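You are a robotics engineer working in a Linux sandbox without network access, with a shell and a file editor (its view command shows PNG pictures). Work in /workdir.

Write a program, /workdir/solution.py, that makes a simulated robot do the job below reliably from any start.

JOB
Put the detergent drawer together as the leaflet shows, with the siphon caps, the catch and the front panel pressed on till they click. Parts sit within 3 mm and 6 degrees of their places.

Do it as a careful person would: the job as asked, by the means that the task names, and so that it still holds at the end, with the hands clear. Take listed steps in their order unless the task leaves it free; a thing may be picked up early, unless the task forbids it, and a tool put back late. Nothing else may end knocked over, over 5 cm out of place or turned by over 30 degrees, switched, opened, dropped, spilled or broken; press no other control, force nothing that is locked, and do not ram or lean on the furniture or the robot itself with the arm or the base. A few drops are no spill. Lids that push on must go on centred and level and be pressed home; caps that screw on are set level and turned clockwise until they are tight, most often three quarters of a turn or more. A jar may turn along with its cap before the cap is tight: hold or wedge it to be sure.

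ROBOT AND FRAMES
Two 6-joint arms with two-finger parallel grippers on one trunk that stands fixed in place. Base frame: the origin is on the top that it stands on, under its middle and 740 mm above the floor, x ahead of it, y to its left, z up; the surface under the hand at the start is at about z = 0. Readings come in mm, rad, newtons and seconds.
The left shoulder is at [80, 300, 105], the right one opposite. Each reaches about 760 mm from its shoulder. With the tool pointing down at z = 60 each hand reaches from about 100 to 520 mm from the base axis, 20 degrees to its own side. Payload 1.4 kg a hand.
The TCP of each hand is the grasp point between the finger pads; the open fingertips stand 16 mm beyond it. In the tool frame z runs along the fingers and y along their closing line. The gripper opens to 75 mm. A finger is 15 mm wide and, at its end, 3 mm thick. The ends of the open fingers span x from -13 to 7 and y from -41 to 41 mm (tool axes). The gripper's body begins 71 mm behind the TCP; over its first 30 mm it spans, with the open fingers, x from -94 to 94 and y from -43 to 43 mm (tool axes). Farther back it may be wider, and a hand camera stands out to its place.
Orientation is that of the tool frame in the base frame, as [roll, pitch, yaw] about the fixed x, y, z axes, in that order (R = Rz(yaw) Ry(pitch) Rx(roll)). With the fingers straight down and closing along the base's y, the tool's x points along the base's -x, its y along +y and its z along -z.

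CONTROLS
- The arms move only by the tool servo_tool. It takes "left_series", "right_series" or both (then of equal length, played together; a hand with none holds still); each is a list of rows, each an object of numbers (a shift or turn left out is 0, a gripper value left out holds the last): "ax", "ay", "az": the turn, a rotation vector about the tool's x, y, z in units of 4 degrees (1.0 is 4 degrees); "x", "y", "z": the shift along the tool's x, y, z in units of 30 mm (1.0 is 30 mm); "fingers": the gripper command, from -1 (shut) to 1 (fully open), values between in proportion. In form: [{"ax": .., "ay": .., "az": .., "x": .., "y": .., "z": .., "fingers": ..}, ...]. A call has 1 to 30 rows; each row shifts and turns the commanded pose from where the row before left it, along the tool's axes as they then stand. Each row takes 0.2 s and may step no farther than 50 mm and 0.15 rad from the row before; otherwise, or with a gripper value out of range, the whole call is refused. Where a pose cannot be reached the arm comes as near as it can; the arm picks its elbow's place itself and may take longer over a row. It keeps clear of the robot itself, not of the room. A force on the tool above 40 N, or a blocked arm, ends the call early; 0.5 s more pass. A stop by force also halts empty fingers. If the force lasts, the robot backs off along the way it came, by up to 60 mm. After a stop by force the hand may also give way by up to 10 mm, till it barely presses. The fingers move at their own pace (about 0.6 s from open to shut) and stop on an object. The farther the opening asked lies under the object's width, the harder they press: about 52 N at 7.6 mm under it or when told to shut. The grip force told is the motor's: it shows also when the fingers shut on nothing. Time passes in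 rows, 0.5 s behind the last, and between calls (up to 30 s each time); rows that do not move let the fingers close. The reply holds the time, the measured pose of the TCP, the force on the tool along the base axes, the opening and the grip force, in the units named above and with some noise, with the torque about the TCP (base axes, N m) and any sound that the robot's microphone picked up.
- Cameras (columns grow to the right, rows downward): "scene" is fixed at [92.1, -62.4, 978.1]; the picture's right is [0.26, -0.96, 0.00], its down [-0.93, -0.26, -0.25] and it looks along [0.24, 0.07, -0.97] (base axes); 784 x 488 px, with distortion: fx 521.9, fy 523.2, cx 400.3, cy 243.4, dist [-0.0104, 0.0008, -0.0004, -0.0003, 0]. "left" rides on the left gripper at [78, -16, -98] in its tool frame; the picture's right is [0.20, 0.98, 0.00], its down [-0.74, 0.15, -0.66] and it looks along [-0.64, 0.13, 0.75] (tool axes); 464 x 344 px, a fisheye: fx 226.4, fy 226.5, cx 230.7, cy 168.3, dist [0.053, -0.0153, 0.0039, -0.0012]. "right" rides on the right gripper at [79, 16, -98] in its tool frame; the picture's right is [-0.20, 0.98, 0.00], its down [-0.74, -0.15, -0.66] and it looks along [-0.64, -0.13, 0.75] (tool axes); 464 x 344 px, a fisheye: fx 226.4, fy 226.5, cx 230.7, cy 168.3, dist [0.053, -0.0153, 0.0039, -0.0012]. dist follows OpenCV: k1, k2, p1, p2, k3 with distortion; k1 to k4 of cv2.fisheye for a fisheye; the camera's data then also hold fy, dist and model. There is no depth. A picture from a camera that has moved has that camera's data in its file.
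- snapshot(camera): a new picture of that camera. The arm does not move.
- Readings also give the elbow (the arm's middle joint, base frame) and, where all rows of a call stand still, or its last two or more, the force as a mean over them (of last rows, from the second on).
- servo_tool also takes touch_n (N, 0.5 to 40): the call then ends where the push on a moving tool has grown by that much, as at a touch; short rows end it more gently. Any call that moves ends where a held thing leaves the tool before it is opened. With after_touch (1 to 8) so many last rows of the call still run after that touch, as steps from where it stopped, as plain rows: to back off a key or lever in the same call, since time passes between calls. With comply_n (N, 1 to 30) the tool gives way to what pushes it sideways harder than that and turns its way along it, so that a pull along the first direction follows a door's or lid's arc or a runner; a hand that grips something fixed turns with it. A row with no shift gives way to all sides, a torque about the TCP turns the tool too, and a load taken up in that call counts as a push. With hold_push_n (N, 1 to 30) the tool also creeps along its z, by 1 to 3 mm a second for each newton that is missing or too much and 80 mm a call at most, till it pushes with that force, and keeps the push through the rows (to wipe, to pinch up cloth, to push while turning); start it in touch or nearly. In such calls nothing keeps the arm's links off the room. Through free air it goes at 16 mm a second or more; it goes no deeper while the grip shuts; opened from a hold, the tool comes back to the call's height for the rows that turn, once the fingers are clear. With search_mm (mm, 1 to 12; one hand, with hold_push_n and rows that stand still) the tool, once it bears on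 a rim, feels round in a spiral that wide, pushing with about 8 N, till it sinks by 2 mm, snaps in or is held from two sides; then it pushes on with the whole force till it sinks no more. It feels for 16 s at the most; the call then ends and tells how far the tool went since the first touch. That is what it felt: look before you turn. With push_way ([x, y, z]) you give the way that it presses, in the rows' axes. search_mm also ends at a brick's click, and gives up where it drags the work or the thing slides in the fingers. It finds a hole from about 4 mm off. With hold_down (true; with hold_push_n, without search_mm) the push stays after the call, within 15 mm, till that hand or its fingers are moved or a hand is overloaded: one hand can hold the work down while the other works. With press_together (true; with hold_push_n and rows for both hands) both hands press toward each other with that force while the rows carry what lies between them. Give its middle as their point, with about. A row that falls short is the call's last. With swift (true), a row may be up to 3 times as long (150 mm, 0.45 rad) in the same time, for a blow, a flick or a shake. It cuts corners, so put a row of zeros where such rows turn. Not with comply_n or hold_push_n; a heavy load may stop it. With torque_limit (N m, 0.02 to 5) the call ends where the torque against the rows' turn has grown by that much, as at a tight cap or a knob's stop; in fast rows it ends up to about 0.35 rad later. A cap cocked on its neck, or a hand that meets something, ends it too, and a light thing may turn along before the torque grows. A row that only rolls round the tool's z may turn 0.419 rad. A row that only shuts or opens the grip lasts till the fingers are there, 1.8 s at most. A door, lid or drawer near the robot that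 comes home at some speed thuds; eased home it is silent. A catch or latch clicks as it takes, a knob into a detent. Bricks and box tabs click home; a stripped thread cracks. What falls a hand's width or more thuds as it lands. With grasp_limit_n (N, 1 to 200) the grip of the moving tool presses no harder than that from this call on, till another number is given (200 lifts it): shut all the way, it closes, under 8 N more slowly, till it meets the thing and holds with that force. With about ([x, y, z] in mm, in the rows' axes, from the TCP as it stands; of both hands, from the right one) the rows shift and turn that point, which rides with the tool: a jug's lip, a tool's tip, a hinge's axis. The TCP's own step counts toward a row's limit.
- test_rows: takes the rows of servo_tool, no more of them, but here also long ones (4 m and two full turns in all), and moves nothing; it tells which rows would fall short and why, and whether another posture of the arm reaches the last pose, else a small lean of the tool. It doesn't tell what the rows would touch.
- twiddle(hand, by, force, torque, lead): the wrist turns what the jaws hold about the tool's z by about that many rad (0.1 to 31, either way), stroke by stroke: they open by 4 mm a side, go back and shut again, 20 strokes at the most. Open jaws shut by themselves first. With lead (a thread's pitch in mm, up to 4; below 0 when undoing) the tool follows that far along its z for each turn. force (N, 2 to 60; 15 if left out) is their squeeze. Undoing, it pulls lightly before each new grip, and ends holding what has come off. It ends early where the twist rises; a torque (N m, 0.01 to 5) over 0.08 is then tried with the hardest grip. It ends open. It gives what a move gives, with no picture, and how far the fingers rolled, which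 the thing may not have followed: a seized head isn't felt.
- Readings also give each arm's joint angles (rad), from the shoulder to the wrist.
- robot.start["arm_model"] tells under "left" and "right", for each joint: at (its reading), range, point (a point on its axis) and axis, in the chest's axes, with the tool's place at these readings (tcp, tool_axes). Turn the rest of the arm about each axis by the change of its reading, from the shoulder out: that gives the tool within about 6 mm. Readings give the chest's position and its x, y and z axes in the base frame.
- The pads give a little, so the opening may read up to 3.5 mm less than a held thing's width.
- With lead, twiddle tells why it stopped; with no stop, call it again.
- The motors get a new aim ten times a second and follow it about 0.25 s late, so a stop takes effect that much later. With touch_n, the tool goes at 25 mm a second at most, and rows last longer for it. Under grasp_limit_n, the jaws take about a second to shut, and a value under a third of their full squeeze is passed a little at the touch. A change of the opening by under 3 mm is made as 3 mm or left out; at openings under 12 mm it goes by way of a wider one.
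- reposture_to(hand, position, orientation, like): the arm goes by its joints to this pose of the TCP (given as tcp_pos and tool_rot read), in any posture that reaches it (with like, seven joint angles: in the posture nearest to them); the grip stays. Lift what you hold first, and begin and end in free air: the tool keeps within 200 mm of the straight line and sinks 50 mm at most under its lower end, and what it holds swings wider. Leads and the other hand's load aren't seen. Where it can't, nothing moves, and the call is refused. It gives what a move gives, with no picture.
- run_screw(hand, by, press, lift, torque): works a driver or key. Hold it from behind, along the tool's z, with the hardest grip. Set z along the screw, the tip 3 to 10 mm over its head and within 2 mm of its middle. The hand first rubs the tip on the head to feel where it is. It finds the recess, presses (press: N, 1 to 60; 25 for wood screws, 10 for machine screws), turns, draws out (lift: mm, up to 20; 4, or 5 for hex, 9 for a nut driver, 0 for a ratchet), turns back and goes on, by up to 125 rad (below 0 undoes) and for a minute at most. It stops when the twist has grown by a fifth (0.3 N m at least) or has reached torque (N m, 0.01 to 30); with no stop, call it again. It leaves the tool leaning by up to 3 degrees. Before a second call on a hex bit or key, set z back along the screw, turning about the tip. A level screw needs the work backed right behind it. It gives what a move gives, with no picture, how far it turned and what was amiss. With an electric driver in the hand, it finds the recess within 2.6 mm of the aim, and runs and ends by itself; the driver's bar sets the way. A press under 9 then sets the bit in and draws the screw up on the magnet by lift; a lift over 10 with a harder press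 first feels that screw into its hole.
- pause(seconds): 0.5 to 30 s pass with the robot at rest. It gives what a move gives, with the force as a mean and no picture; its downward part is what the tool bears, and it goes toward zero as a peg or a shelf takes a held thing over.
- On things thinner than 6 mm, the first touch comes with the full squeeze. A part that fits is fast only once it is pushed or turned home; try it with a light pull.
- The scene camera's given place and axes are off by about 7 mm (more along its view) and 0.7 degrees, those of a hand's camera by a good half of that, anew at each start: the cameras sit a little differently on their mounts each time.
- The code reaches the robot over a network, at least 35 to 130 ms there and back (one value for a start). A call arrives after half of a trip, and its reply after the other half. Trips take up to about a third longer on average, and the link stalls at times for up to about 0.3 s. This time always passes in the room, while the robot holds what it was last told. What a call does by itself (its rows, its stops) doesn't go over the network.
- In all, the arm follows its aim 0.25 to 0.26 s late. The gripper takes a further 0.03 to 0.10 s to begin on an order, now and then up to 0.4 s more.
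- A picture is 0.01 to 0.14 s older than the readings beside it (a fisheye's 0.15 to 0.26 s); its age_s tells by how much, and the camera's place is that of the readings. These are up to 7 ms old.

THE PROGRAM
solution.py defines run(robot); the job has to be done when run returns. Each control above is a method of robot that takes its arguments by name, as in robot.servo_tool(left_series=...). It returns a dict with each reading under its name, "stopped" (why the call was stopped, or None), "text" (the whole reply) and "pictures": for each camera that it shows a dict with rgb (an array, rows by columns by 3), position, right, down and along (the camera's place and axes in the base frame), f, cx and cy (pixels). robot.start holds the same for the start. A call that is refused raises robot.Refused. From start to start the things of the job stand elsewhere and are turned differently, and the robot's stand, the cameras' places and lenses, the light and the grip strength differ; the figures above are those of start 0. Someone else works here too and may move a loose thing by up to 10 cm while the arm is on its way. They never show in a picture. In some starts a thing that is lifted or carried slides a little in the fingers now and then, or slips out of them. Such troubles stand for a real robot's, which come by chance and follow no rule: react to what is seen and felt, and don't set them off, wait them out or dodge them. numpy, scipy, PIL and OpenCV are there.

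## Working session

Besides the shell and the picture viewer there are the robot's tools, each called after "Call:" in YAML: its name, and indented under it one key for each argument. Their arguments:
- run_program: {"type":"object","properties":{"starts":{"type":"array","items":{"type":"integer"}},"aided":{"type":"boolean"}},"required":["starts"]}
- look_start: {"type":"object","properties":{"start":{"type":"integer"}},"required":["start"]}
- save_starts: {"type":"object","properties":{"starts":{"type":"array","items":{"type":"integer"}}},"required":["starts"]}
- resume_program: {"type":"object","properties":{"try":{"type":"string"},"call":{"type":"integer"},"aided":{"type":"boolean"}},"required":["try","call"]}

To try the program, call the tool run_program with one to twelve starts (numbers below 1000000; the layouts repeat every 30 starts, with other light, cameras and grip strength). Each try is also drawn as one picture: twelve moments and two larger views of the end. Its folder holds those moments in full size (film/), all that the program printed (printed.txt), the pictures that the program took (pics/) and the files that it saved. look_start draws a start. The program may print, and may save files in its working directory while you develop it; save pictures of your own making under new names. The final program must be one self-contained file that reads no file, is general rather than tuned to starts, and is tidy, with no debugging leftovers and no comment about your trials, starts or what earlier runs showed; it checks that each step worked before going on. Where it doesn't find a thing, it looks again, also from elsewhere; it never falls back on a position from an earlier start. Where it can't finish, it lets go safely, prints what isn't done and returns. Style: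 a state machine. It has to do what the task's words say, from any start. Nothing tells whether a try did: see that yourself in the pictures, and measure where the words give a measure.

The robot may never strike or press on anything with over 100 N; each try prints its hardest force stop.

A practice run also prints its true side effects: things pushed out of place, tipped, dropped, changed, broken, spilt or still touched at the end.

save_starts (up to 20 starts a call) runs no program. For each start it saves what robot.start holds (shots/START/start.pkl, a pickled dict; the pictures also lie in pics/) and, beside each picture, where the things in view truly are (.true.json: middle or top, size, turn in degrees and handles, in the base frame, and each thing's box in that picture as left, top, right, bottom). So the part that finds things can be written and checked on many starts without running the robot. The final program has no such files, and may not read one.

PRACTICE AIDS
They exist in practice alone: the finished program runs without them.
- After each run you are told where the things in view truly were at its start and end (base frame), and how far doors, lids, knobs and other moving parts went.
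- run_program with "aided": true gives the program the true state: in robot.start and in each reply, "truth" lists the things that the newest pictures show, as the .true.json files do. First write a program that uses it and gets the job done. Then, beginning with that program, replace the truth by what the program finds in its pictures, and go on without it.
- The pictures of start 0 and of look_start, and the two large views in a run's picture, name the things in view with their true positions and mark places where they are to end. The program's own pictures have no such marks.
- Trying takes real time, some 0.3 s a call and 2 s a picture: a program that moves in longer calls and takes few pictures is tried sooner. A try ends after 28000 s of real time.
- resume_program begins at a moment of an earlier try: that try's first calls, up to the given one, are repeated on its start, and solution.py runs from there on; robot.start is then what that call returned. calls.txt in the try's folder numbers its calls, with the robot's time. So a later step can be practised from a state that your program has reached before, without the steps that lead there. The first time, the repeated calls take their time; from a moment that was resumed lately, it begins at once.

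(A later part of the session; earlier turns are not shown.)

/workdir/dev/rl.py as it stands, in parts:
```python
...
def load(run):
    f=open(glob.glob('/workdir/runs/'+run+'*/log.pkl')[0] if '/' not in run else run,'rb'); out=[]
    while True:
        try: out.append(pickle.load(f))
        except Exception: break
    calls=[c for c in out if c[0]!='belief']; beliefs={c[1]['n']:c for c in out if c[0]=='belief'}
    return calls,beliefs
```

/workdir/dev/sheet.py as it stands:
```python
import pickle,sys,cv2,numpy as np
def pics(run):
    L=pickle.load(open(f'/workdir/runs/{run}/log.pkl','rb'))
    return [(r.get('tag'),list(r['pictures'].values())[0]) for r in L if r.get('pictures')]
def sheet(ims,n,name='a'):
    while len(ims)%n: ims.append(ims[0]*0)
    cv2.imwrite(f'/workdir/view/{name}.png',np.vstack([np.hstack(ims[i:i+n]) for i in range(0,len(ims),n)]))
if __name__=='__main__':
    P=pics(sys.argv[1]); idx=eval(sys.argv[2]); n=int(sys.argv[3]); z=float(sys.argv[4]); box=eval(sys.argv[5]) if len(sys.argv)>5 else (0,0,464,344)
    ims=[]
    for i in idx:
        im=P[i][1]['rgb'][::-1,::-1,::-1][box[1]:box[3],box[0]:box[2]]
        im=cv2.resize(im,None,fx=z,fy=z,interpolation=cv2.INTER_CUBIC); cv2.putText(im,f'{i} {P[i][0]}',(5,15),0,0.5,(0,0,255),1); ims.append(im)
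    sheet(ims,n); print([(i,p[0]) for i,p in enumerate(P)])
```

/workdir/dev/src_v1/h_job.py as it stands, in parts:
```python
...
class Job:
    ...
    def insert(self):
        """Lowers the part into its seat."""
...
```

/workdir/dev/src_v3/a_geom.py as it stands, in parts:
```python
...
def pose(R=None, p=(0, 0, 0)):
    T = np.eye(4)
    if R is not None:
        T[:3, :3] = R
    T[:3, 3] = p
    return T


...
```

View /workdir/view/a.png

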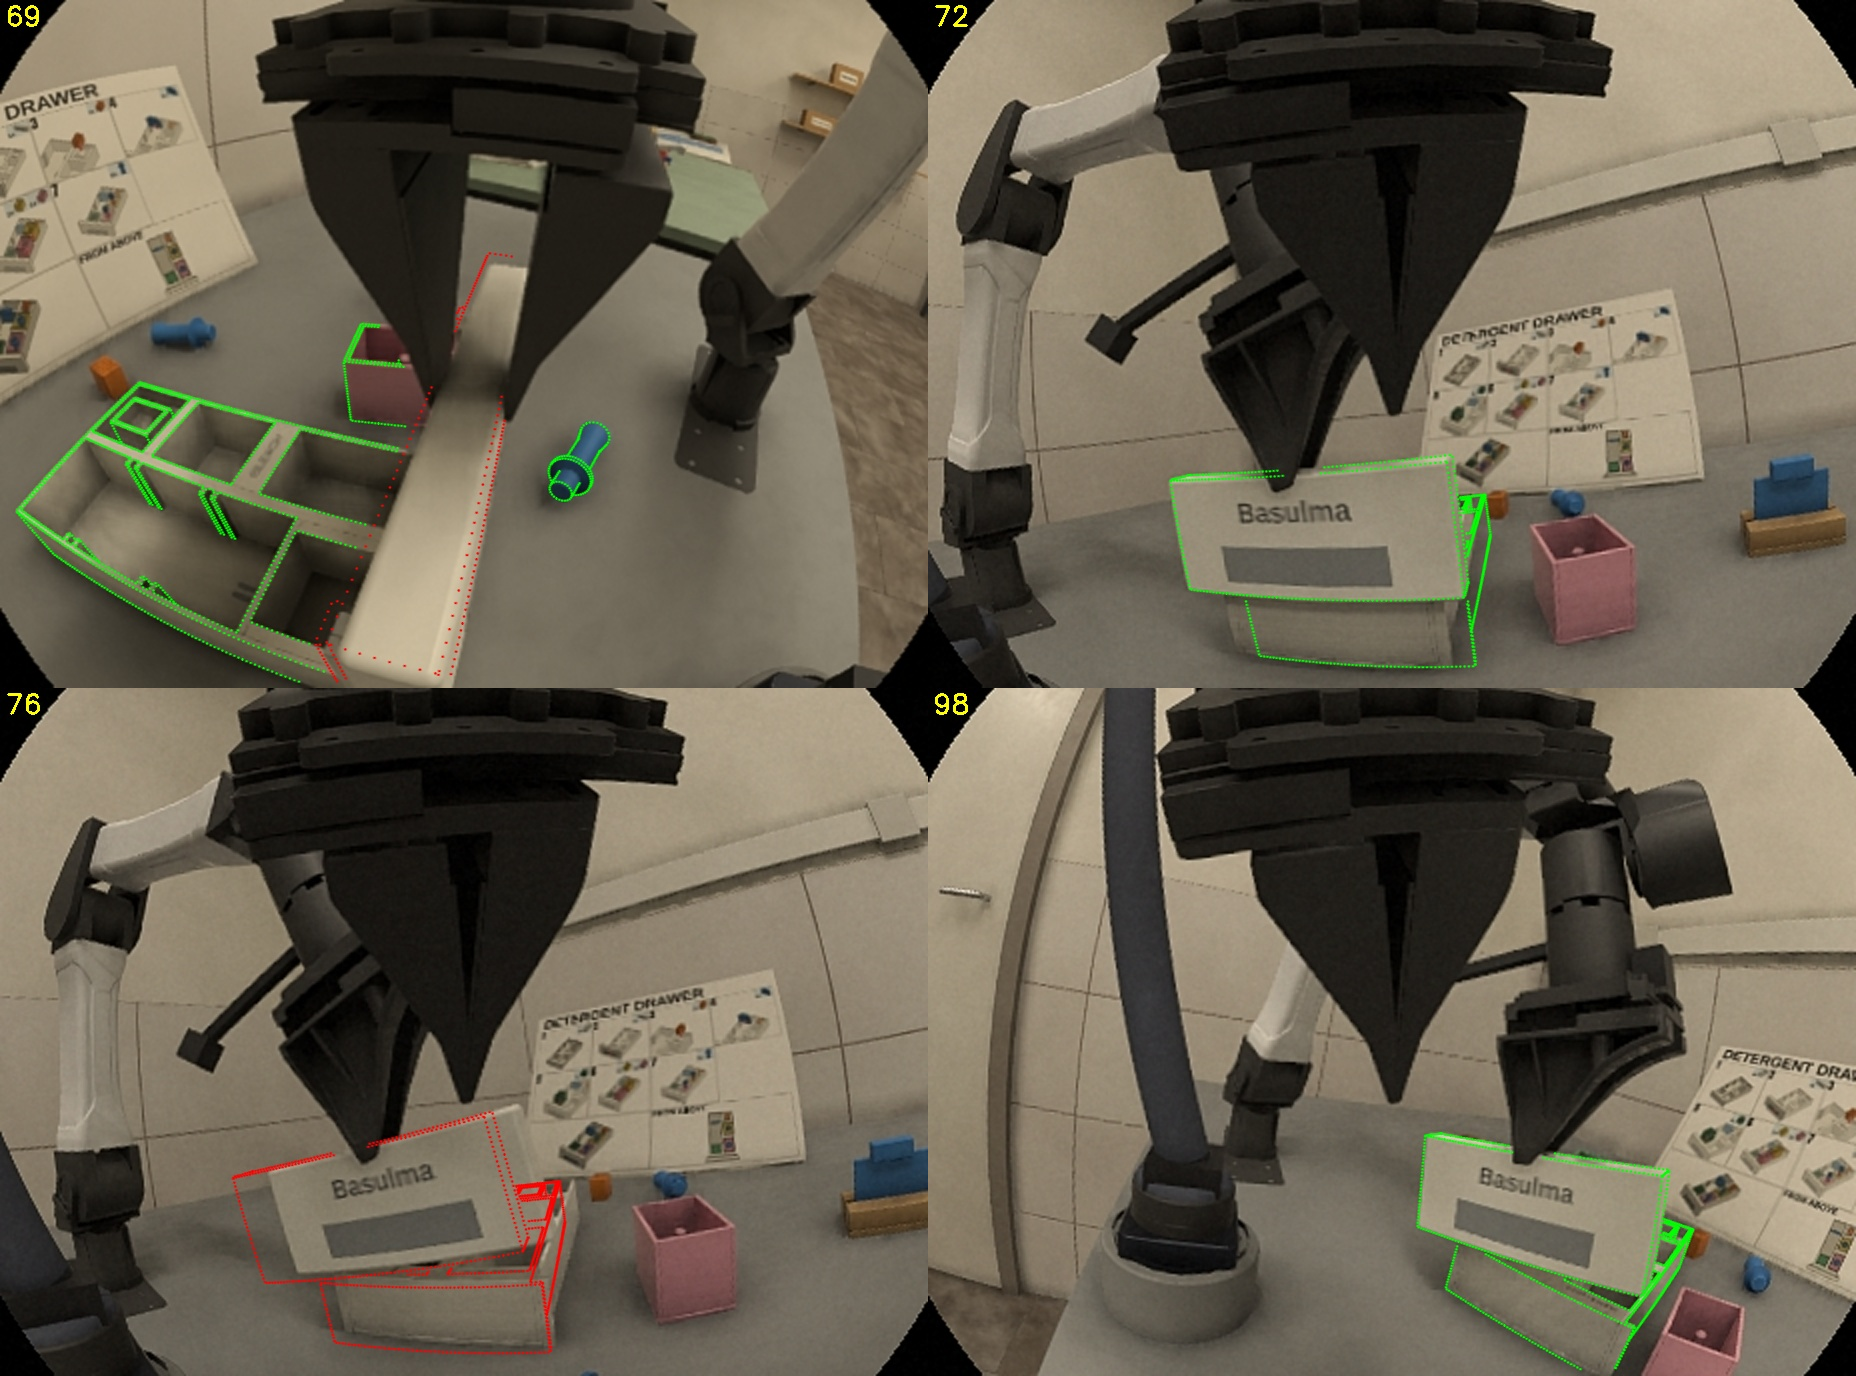

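```bash
cd /workdir/dev; cat rl.py; cat > /tmp/q.py <<'E'
import sys; sys.path.insert(0,'/workdir/dev')
from rl import load
import numpy as np
C,B=load('019_start153')[:2]
for n in range(70,80):
    name,k,r=C[n][:3]
    print(n,name,r['time_s'],r['right_tcp_pos'],r['right_tool_rot'],r['right_joint angles'],[ (c,p.get('age_s')) for c,p in r.get('pictures',{}).items()])
print(C[71][2]['text'][:1500]); print(C[71][1]['right_series'][-8:])
E
python3 /tmp/q.py
```

```text
"reading a run's log"
import pickle,glob
def load(run):
    f=open(glob.glob('/workdir/runs/'+run+'*/log.pkl')[0] if '/' not in run else run,'rb'); out=[]
    while True:
        try: out.append(pickle.load(f))
        except Exception: break
    calls=[c for c in out if c[0]!='belief']; beliefs={c[1]['n']:c for c in out if c[0]=='belief'}
    return calls,beliefs
70 servo_tool 134.1 [268.2, -445.9, 395.6] [-3.131, 1.028, 2.537] [-0.606, -0.367, 0.0, 1.223, 1.257, 1.581, 0.0] []
71 servo_tool 138.2 [124.3, -154.9, 160.1] [-3.023, 0.892, -2.284] [1.77, -0.913, 0.0, 2.339, 1.169, 2.323, 0.749] []Traceback (most recent call last):
  File "/tmp/q.py", line 7, in <module>
    print(n,name,r['time_s'],r['right_tcp_pos'],r['right_tool_rot'],r['right_joint angles'],[ (c,p.get('age_s')) for c,p in r.get('pictures',{}).items()])
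                 ~^^^^^^^^^^
KeyError: 'time_s'
```

```bash
cd /workdir/dev; cat > /tmp/q.py <<'E'
import sys; sys.path.insert(0,'/workdir/dev')
from rl import load
import numpy as np
C,B=load('019_start153')[:2]
print(C[72][2].keys())
for n in range(70,80):
    name,k,r=C[n][:3]
    print(n,name,r.get('time_s'),r.get('right_tcp_pos'),r.get('right_tool_rot'),r.get('right_joint angles'),[ (c,p.get('age_s'),np.round(p['position'],1),np.round(p['along'],3)) for c,p in r.get('pictures',{}).items()])
print(C[71][2]['text'][:1500]); print(np.round([list(r.values()) for r in C[71][1]['right_series'][-8:-3]],2))
print(C[72][2]['text'][:1500]);
E
python3 /tmp/q.py
```

```text
dict_keys(['stopped', 'text', 'taken', 'truth', 'pictures'])
70 servo_tool 134.1 [268.2, -445.9, 395.6] [-3.131, 1.028, 2.537] [-0.606, -0.367, 0.0, 1.223, 1.257, 1.581, 0.0] []
71 servo_tool 138.2 [124.3, -154.9, 160.1] [-3.023, 0.892, -2.284] [1.77, -0.913, 0.0, 2.339, 1.169, 2.323, 0.749] []
72 snapshot None None None None [('right', 0.22, array([  22.1, -229.8,  159.1]), array([0.806, 0.59 , 0.041]))]
73 servo_tool 140.2 [123.3, -154.3, 159.8] [-3.027, 0.892, -2.283] [1.777, -0.913, 0.0, 2.34, 1.168, 2.325, 0.752] []
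74 servo_tool 142.4 [123.3, -154.3, 159.6] [-3.027, 0.892, -2.283] [1.777, -0.913, 0.0, 2.34, 1.168, 2.325, 0.752] []
75 snapshot None None None None [('left', 0.191, array([135.8,  95.2, 199.5]), array([ 0.39 , -0.804, -0.448]))]
76 snapshot None None None None [('right', 0.224, array([  21.7, -229.9,  158.8]), array([0.803, 0.594, 0.041]))]
77 servo_tool 147.7 [123.2, -154.3, 159.3] [-3.025, 0.892, -2.281] [1.778, -0.913, 0.0, 2.342, 1.168, 2.325, 0.752] []
78 snapshot None None None None [('left', 0.174, array([136.1,  94.4, 194.1]), array([ 0.382, -0.808, -0.448]))]
79 snapshot None None None None [('right', 0.24, array([  21.6, -230. ,  158.5]), array([0.803, 0.595, 0.041]))]
time_s: 138.2
left_tcp_pos: [188.2, -20.0, 134.3]
left_tool_rot: [-3.124, 0.251, 1.887]
left_contact_force: [1.7, -5.4, 1.7]
left_mean force: [1.76, -5.0, 2.19]
left_moment: [0.1, 0.03, -0.03]
left_gripper_width: 18.6
left_finger_force: 47.7
left_joint angles: [1.182, 0.213, 0.0, 1.538, 1.141, 1.536, -0.07]
left_elbow: [89.0, 230.0, 363.1]
right_tcp_pos: [124.3, -154.9, 160.1]
right_tool_rot: [-3.023, 0.892, -2.284]
right_contact_force: [1.7, 0.6, 2.4]
right_mean force: [1.78, -0.03, 2.26]
right_moment: [-0.12, 0.0, 0.09]
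right_gripper_width: 0.0
right_finger_force: 41.6
right_joint angles: [1.77, -0.913, 0.0, 2.339, 1.169, 2.323, 0.749]
right_elbow: [97.0, -485.1, 266.9]
right joints allow a turn about the tool's z of: [1.396, -0.349]
chest position: [0.0, 0.0, 105.0]
chest axes: [[1.0, 0.0, 0.0], [0.0, 1.0, 0.0], [0.0, 0.0, 1.0]]
[[ 0.99  0.68  0.08 -1.43  0.25 -1.09]
 [ 0.97  0.63  0.09 -1.44  0.13 -1.13]
 [ 0.95  0.6   0.11 -1.47  0.02 -1.16]
 [ 0.93  0.57  0.12 -1.52 -0.1  -1.16]
 [ 0.36  0.21  0.43  0.99  1.08 -1.38]]
taken
```

```bash
cd /workdir/dev; cat > settle.py <<'E'
import sys,glob
from lib import *
from rl import load
rows=[]
for d in sorted(glob.glob('/workdir/runs/'+sys.argv[1])):
    C,B=load(d+'/log.pkl'); last=None
    S=[(n,c) for n,c in enumerate(C) if 'left_joint angles' in c[2]]
    for (n0,a),(n,b),(n2,c) in zip(S,S[1:],S[2:]):
        if b[0]!='servo_tool': continue
        h='left' if 'left_series' in b[1] else 'right'; R=b[1][h+'_series']
        q0,q1=(np.delete(x[2][h+'_joint angles'],2) for x in (a,b))
        moving=sum(any(k in r for k in 'xyz') for r in R); still=len(R)-moving
        snap=[C[k] for k in range(n+1,n2) if C[k][0]=='snapshot' and h in C[k][2]['pictures']]
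        if not snap or moving<4: continue
        p=snap[0][2]['pictures'][h]
        T=pose(Rotation.from_euler('xyz',b[2][h+'_tool_rot']).as_matrix(),b[2][h+'_tcp_pos'])
        rest=None
        if c[0]=='servo_tool' and h+'_series' not in c[1]: rest=np.delete(c[2][h+'_joint angles'],2)-q1
        if rest is not None: rows.append((np.abs(rest).max(),d[-12:],n,h,moving,still,round(b[2]['time_s']-a[2]['time_s'],1),(q1-q0).round(2),((q1-q0)/moving/.2).round(2),rest.round(3)))
    del C,B
rows.sort(key=lambda r:-r[0])
for r in rows[:25]: print(*r[1:])
print(len(rows),np.percentile([r[0] for r in rows],[50,75,90,97]))
rows.sort(key=lambda r:-abs(r[8][0]))
print()
for r in rows[:25]: print(*r[1:])
E
python3 settle.py '019_*'
```

```text
019_start147 75 right 18 3 5.0 [ 2.66 -0.45  1.29 -0.05  1.05  1.67] [ 0.74 -0.12  0.36 -0.01  0.29  0.46] [ 0.    0.    0.    0.    0.   -0.04]
019_start144 351 left 23 3 6.1 [ 0.98  0.56  0.37 -0.01 -0.93 -1.7 ] [ 0.21  0.12  0.08 -0.   -0.2  -0.37] [ 0.    0.    0.    0.    0.   -0.01]
019_start147 289 left 21 3 5.7 [ 0.95 -0.15  1.03 -0.82 -0.85 -1.5 ] [ 0.23 -0.04  0.24 -0.2  -0.2  -0.36] [ 0.    0.    0.    0.   -0.   -0.01]
019_start149 2 right 25 3 6.3 [-0.71 -0.72  0.65 -0.21 -0.85  1.79] [-0.14 -0.14  0.13 -0.04 -0.17  0.36] [-0.    0.    0.01 -0.   -0.    0.  ]
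019_start153 71 right 14 3 4.1 [ 2.38 -0.55  1.12 -0.09  0.74  0.75] [ 0.85 -0.19  0.4  -0.03  0.26  0.27] [ 0.01  0.    0.   -0.    0.    0.  ]
019_start155 2 right 25 3 6.2 [-0.71 -0.72  0.65 -0.21 -0.85  1.79] [-0.14 -0.14  0.13 -0.04 -0.17  0.36] [-0.    0.    0.01  0.   -0.    0.  ]
019_start145 2 right 25 3 6.2 [-0.71 -0.72  0.66 -0.23 -0.85  1.79] [-0.14 -0.14  0.13 -0.05 -0.17  0.36] [ 0.    0.    0.01 -0.    0.    0.  ]
019_start155 306 left 5 3 2.2 [-0.   -0.04 -0.12  0.14  0.   -0.  ] [-0.   -0.04 -0.12  0.14  0.   -0.  ] [ 0.    0.   -0.01  0.01  0.    0.  ]
019_start150 196 right 21 3 5.5 [ 0.86  0.46  0.9  -0.22 -1.05  1.53] [ 0.2   0.11  0.21 -0.05 -0.25  0.37] [ 0.    0.    0.   -0.01  0.    0.  ]
019_start152 2 right 25 3 6.3 [-0.71 -0.72  0.65 -0.22 -0.84  1.79] [-0.14 -0.14  0.13 -0.04 -0.17  0.36] [-0.    0.    0.01 -0.   -0.    0.  ]
019_start153 2 right 25 3 6.2 [-0.71 -0.72  0.66 -0.22 -0.86  1.78] [-0.14 -0.14  0.13 -0.04 -0.17  0.36] [-0.    0.    0.01  0.   -0.    0.  ]
019_start144 373 right 4 3 2.0 [ 0.   -0.04 -0.08  0.09 -0.   -0.  ] [ 0.   -0.05 -0.09  0.12 -0.   -0.  ] [ 0.  0. -0.  0.  0.  0.]
019_start145 75 left 5 3 2.2 [-0.   -0.03 -0.14  0.14 -0.    0.  ] [-0.   -0.03 -0.14  0.14 -0.    0.  ] [-0. -0. -0.  0.  0.  0.]
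019_start146 2 right 25 3 6.2 [-0.71 -0.72  0.66 -0.22 -0.85  1.79] [-0.14 -0.14  0.13 -0.04 -0.17  0.36] [-0.  0.  0. -0. -0.  0.]
019_start146 117 left 16 3 4.5 [ 0.73 -0.31  1.32 -0.93 -0.68 -1.1 ] [ 0.23 -0.1   0.41 -0.29 -0.21 -0.34] [ 0.  0.  0.  0. -0. -0.]
019_start146 356 right 5 3 2.1 [-0.   -0.02 -0.13  0.14  0.   -0.  ] [-0.   -0.02 -0.13  0.14  0.   -0.  ] [ 0. -0. -0.  0.  0.  0.]
019_start147 2 right 25 3 6.2 [-0.7  -0.74  0.7  -0.25 -0.84  1.8 ] [-0.14 -0.15  0.14 -0.05 -0.17  0.36] [ 0.  0.  0. -0. -0.  0.]
019_start147 99 left 5 3 2.2 [-0.   -0.02 -0.12  0.13 -0.   -0.  ] [-0.   -0.02 -0.12  0.13 -0.   -0.  ] [ 0. -0. -0.  0.  0.  0.]
019_start147 147 left 20 3 5.3 [ 0.99  0.97 -0.18 -0.21 -0.77 -1.31] [ 0.25  0.24 -0.05 -0.05 -0.19 -0.33] [ 0.  0. -0.  0. -0. -0.]
019_start147 299 right 5 3 2.2 [ 0.   -0.01 -0.14  0.15  0.   -0.  ] [ 0.   -0.01 -0.14  0.15  0.   -0.  ] [ 0. -0. -0.  0.  0.  0.]
019_start147 428 right 5 3 2.2 [ 0.   -0.05 -0.1   0.13  0.    0.  ] [ 0.   -0.05 -0.1   0.13  0.    0.  ] [ 0.  0. -0.  0.  0.  0.]
019_start149 194 right 20 3 5.4 [ 0.72 -0.15  1.13 -0.47 -0.96 -1.46] [ 0.18 -0.04  0.28 -0.12 -0.24 -0.37] [ 0.  0.  0.  0.  0. -0.]
019_start149 207 left 5 3 2.2 [-0.   -0.02 -0.13  0.14  0.   -0.  ] [-0.   -0.02 -0.13  0.14  0.   -0.  ] [ 0. -0. -0.  0. -0.  0.]
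019_start150 216 left 5 3 2.2 [-0.   -0.04 -0.12  0.15  0.   -0.  ] [-0.   -0.04 -0.12  0.15  0.   -0.  ] [ 0.  0. -0.  0.  0.  0.]
019_start151 2 right 25 3 6.2 [-0.71 -0.71  0.65 -0.22 -0.84  1.79] [-0.14 -0.14  0.13 -0.04 -0.17  0.36] [-0.  0.  0.  0. -0.  0.]
156 [0.   0.   0.   0.01]

019_start145 49 right 17 3 4.7 [ 2.96 -0.8   1.42 -0.15  1.22  1.85] [ 0.87 -0.24  0.42 -0.04  0.36  0.55] [0. 0. 0. 0. 0. 0.]
019_start153 71 right 14 3 4.1 [ 2.38 -0.55  1.12 -0.09  0.74  0.75] [ 0.85 -0.19  0.4  -0.03  0.26  0.27] [ 0.01  0.    0.   -0.    0.    0.  ]
019_start147 75 right 18 3 5.0 [ 2.66 -0.45  1.29 -0.05  1.05  1.67] [ 0.74 -0.12  0.36 -0.01  0.29  0.46] [ 0.    0.    0.    0.    0.   -0.04]
019_start153 93 right 18 3 5.0 [ 2.66 -0.49  0.94  0.08  0.65  0.38] [ 0.74 -0.13  0.26  0.02  0.18  0.1 ] [0. 0. 0. 0. 0. 0.]
019_start148 75 right 16 3 4.5 [ 2.23 -0.62  1.52 -0.86  0.69  1.1 ] [ 0.7  -0.19  0.48 -0.27  0.22  0.34] [ 0.  0.  0. -0.  0.  0.]
019_start150 158 left 16 3 4.7 [ 2.08  0.06  0.94 -0.35  1.09  1.02] [ 0.65  0.02  0.29 -0.11  0.34  0.32] [0. 0. 0. 0. 0. 0.]
019_start149 224 right 14 3 4.2 [ 1.75  0.21  0.8  -0.31  0.92  0.52] [ 0.62  0.07  0.28 -0.11  0.33  0.18] [0. 0. 0. 0. 0. 0.]
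019_start151 69 right 20 3 5.4 [ 2.49 -0.07  1.07 -0.08  1.01  1.65] [ 0.62 -0.02  0.27 -0.02  0.25  0.41] [0. 0. 0. 0. 0. 0.]
019_start146 326 left 16 3 4.5 [ 1.96 -0.4   1.17 -0.32  0.78  1.28] [ 0.61 -0.12  0.36 -0.1   0.24  0.4 ] [ 0.  0.  0. -0.  0.  0.]
019_start149 82 left 20 3 5.5 [ 2.44 -0.34  1.33 -0.71  0.94  0.98] [ 0.61 -0.08  0.33 -0.18  0.23  0.25] [-0.  0.  0.  0.  0.  0.]
019_start154 420 right 14 3 4.1 [ 1.65 -0.59  1.33 -0.49  0.19  1.41] [ 0.59 -0.21  0.48 -0.18  0.07  0.5 ] [0. 0. 0. 0. 0. 0.]
019_start146 165 left 17 3 4.8 [ 2.01  0.01  0.86 -0.12  0.78  0.1 ] [ 0.59  0.    0.25 -0.04  0.23  0.03] [0. 0. 0. 0. 0. 0.]
019_start154 345 left 16 3 4.5 [ 1.84  0.16  0.89 -0.68  0.65 -0.13] [ 0.58  0.05  0.28 -0.21  0.2  -0.04] [0. 0. 0. 0. 0. 0.]
019_start152 72 right 17 3 4.8 [ 1.91 -0.56  1.57 -1.2   0.09  0.94] [ 0.56 -0.16  0.46 -0.35  0.03  0.28] [ 0. -0.  0. -0.  0.  0.]
019_start149 164 left 13 3 4.0 [ 1.44 -0.03  0.9  -0.43  0.33  1.25] [ 0.56 -0.01  0.35 -0.17  0.13  0.48] [0. 0. 0. 0. 0. 0.]
019_start152 245 right 17 3 4.8 [ 1.9  -0.33  1.51 -1.6   0.38  0.55] [ 0.56 -0.1   0.44 -0.47  0.11  0.16] [ 0. -0.  0.  0.  0.  0.]
019_start152 275 right 15 3 4.4 [ 1.63 -0.06  0.81 -0.34 -0.12  1.85] [ 0.54 -0.02  0.27 -0.11 -0.04  0.62] [ 0. -0.  0.  0.  0.  0.]
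019_start148 185 right 16 3 4.5 [ 1.69 -0.12  0.96 -0.63  0.    1.78] [ 0.53 -0.04  0.3  -0.2   0.    0.55] [ 0. -0.  0. -0.  0.  0.]
019_start147 253 right 15 3 4.3 [ 1.48 -0.15  1.3  -1.02  0.46  0.68] [ 0.49 -0.05  0.43 -0.34  0.15  0.23] [0. 0. 0. 0. 0. 0.]
019_start152 390 right 18 3 5.0 [ 1.75 -0.13  1.35 -1.14  0.17  1.91] [ 0.49 -0.04  0.37 -0.32  0.05  0.53] [0. 0. 0. 0. 0. 0.]
019_start149 317 left 17 3 4.9 [ 1.63 -0.3   1.48 -1.21  0.22  0.96] [ 0.48 -0.09  0.43 -0.36  0.06  0.28] [0. 0. 0. 0. 0. 0.]
019_start152 180 left 10 3 3.5 [ 0.95 -0.22  0.84 -0.21  0.19  0.65] [ 0.47 -0.11  0.42 -0.1   0.09  0.33] [ 0.  0.  0. -0.  0.  0.]
019_start144 220 right 13 3 4.0 [ 1.17 -0.64  1.45 -0.82 -0.14  0.7 ] [ 0.45 -0.25  0.56 -0.31 -0.05  0.27] [ 0.  0.  0. -0.  0.  0.]
019_start151 156 left 16 3 4.6 [ 1.42 -0.05  0.92 -0.94  0.12  0.78] [ 0.44 -0.01  0.29 -0.29  0.04  0.24] [0. 0. 0. 0. 0. 0.]
019_start145 120 left 20 3 5.3 [ 1.76  0.49  0.63 -0.92  0.38  0.15] [ 0.44  0.12  0.16 -0.23  0.1   0.04] [0. 0. 0. 0. 0. 0.]
```

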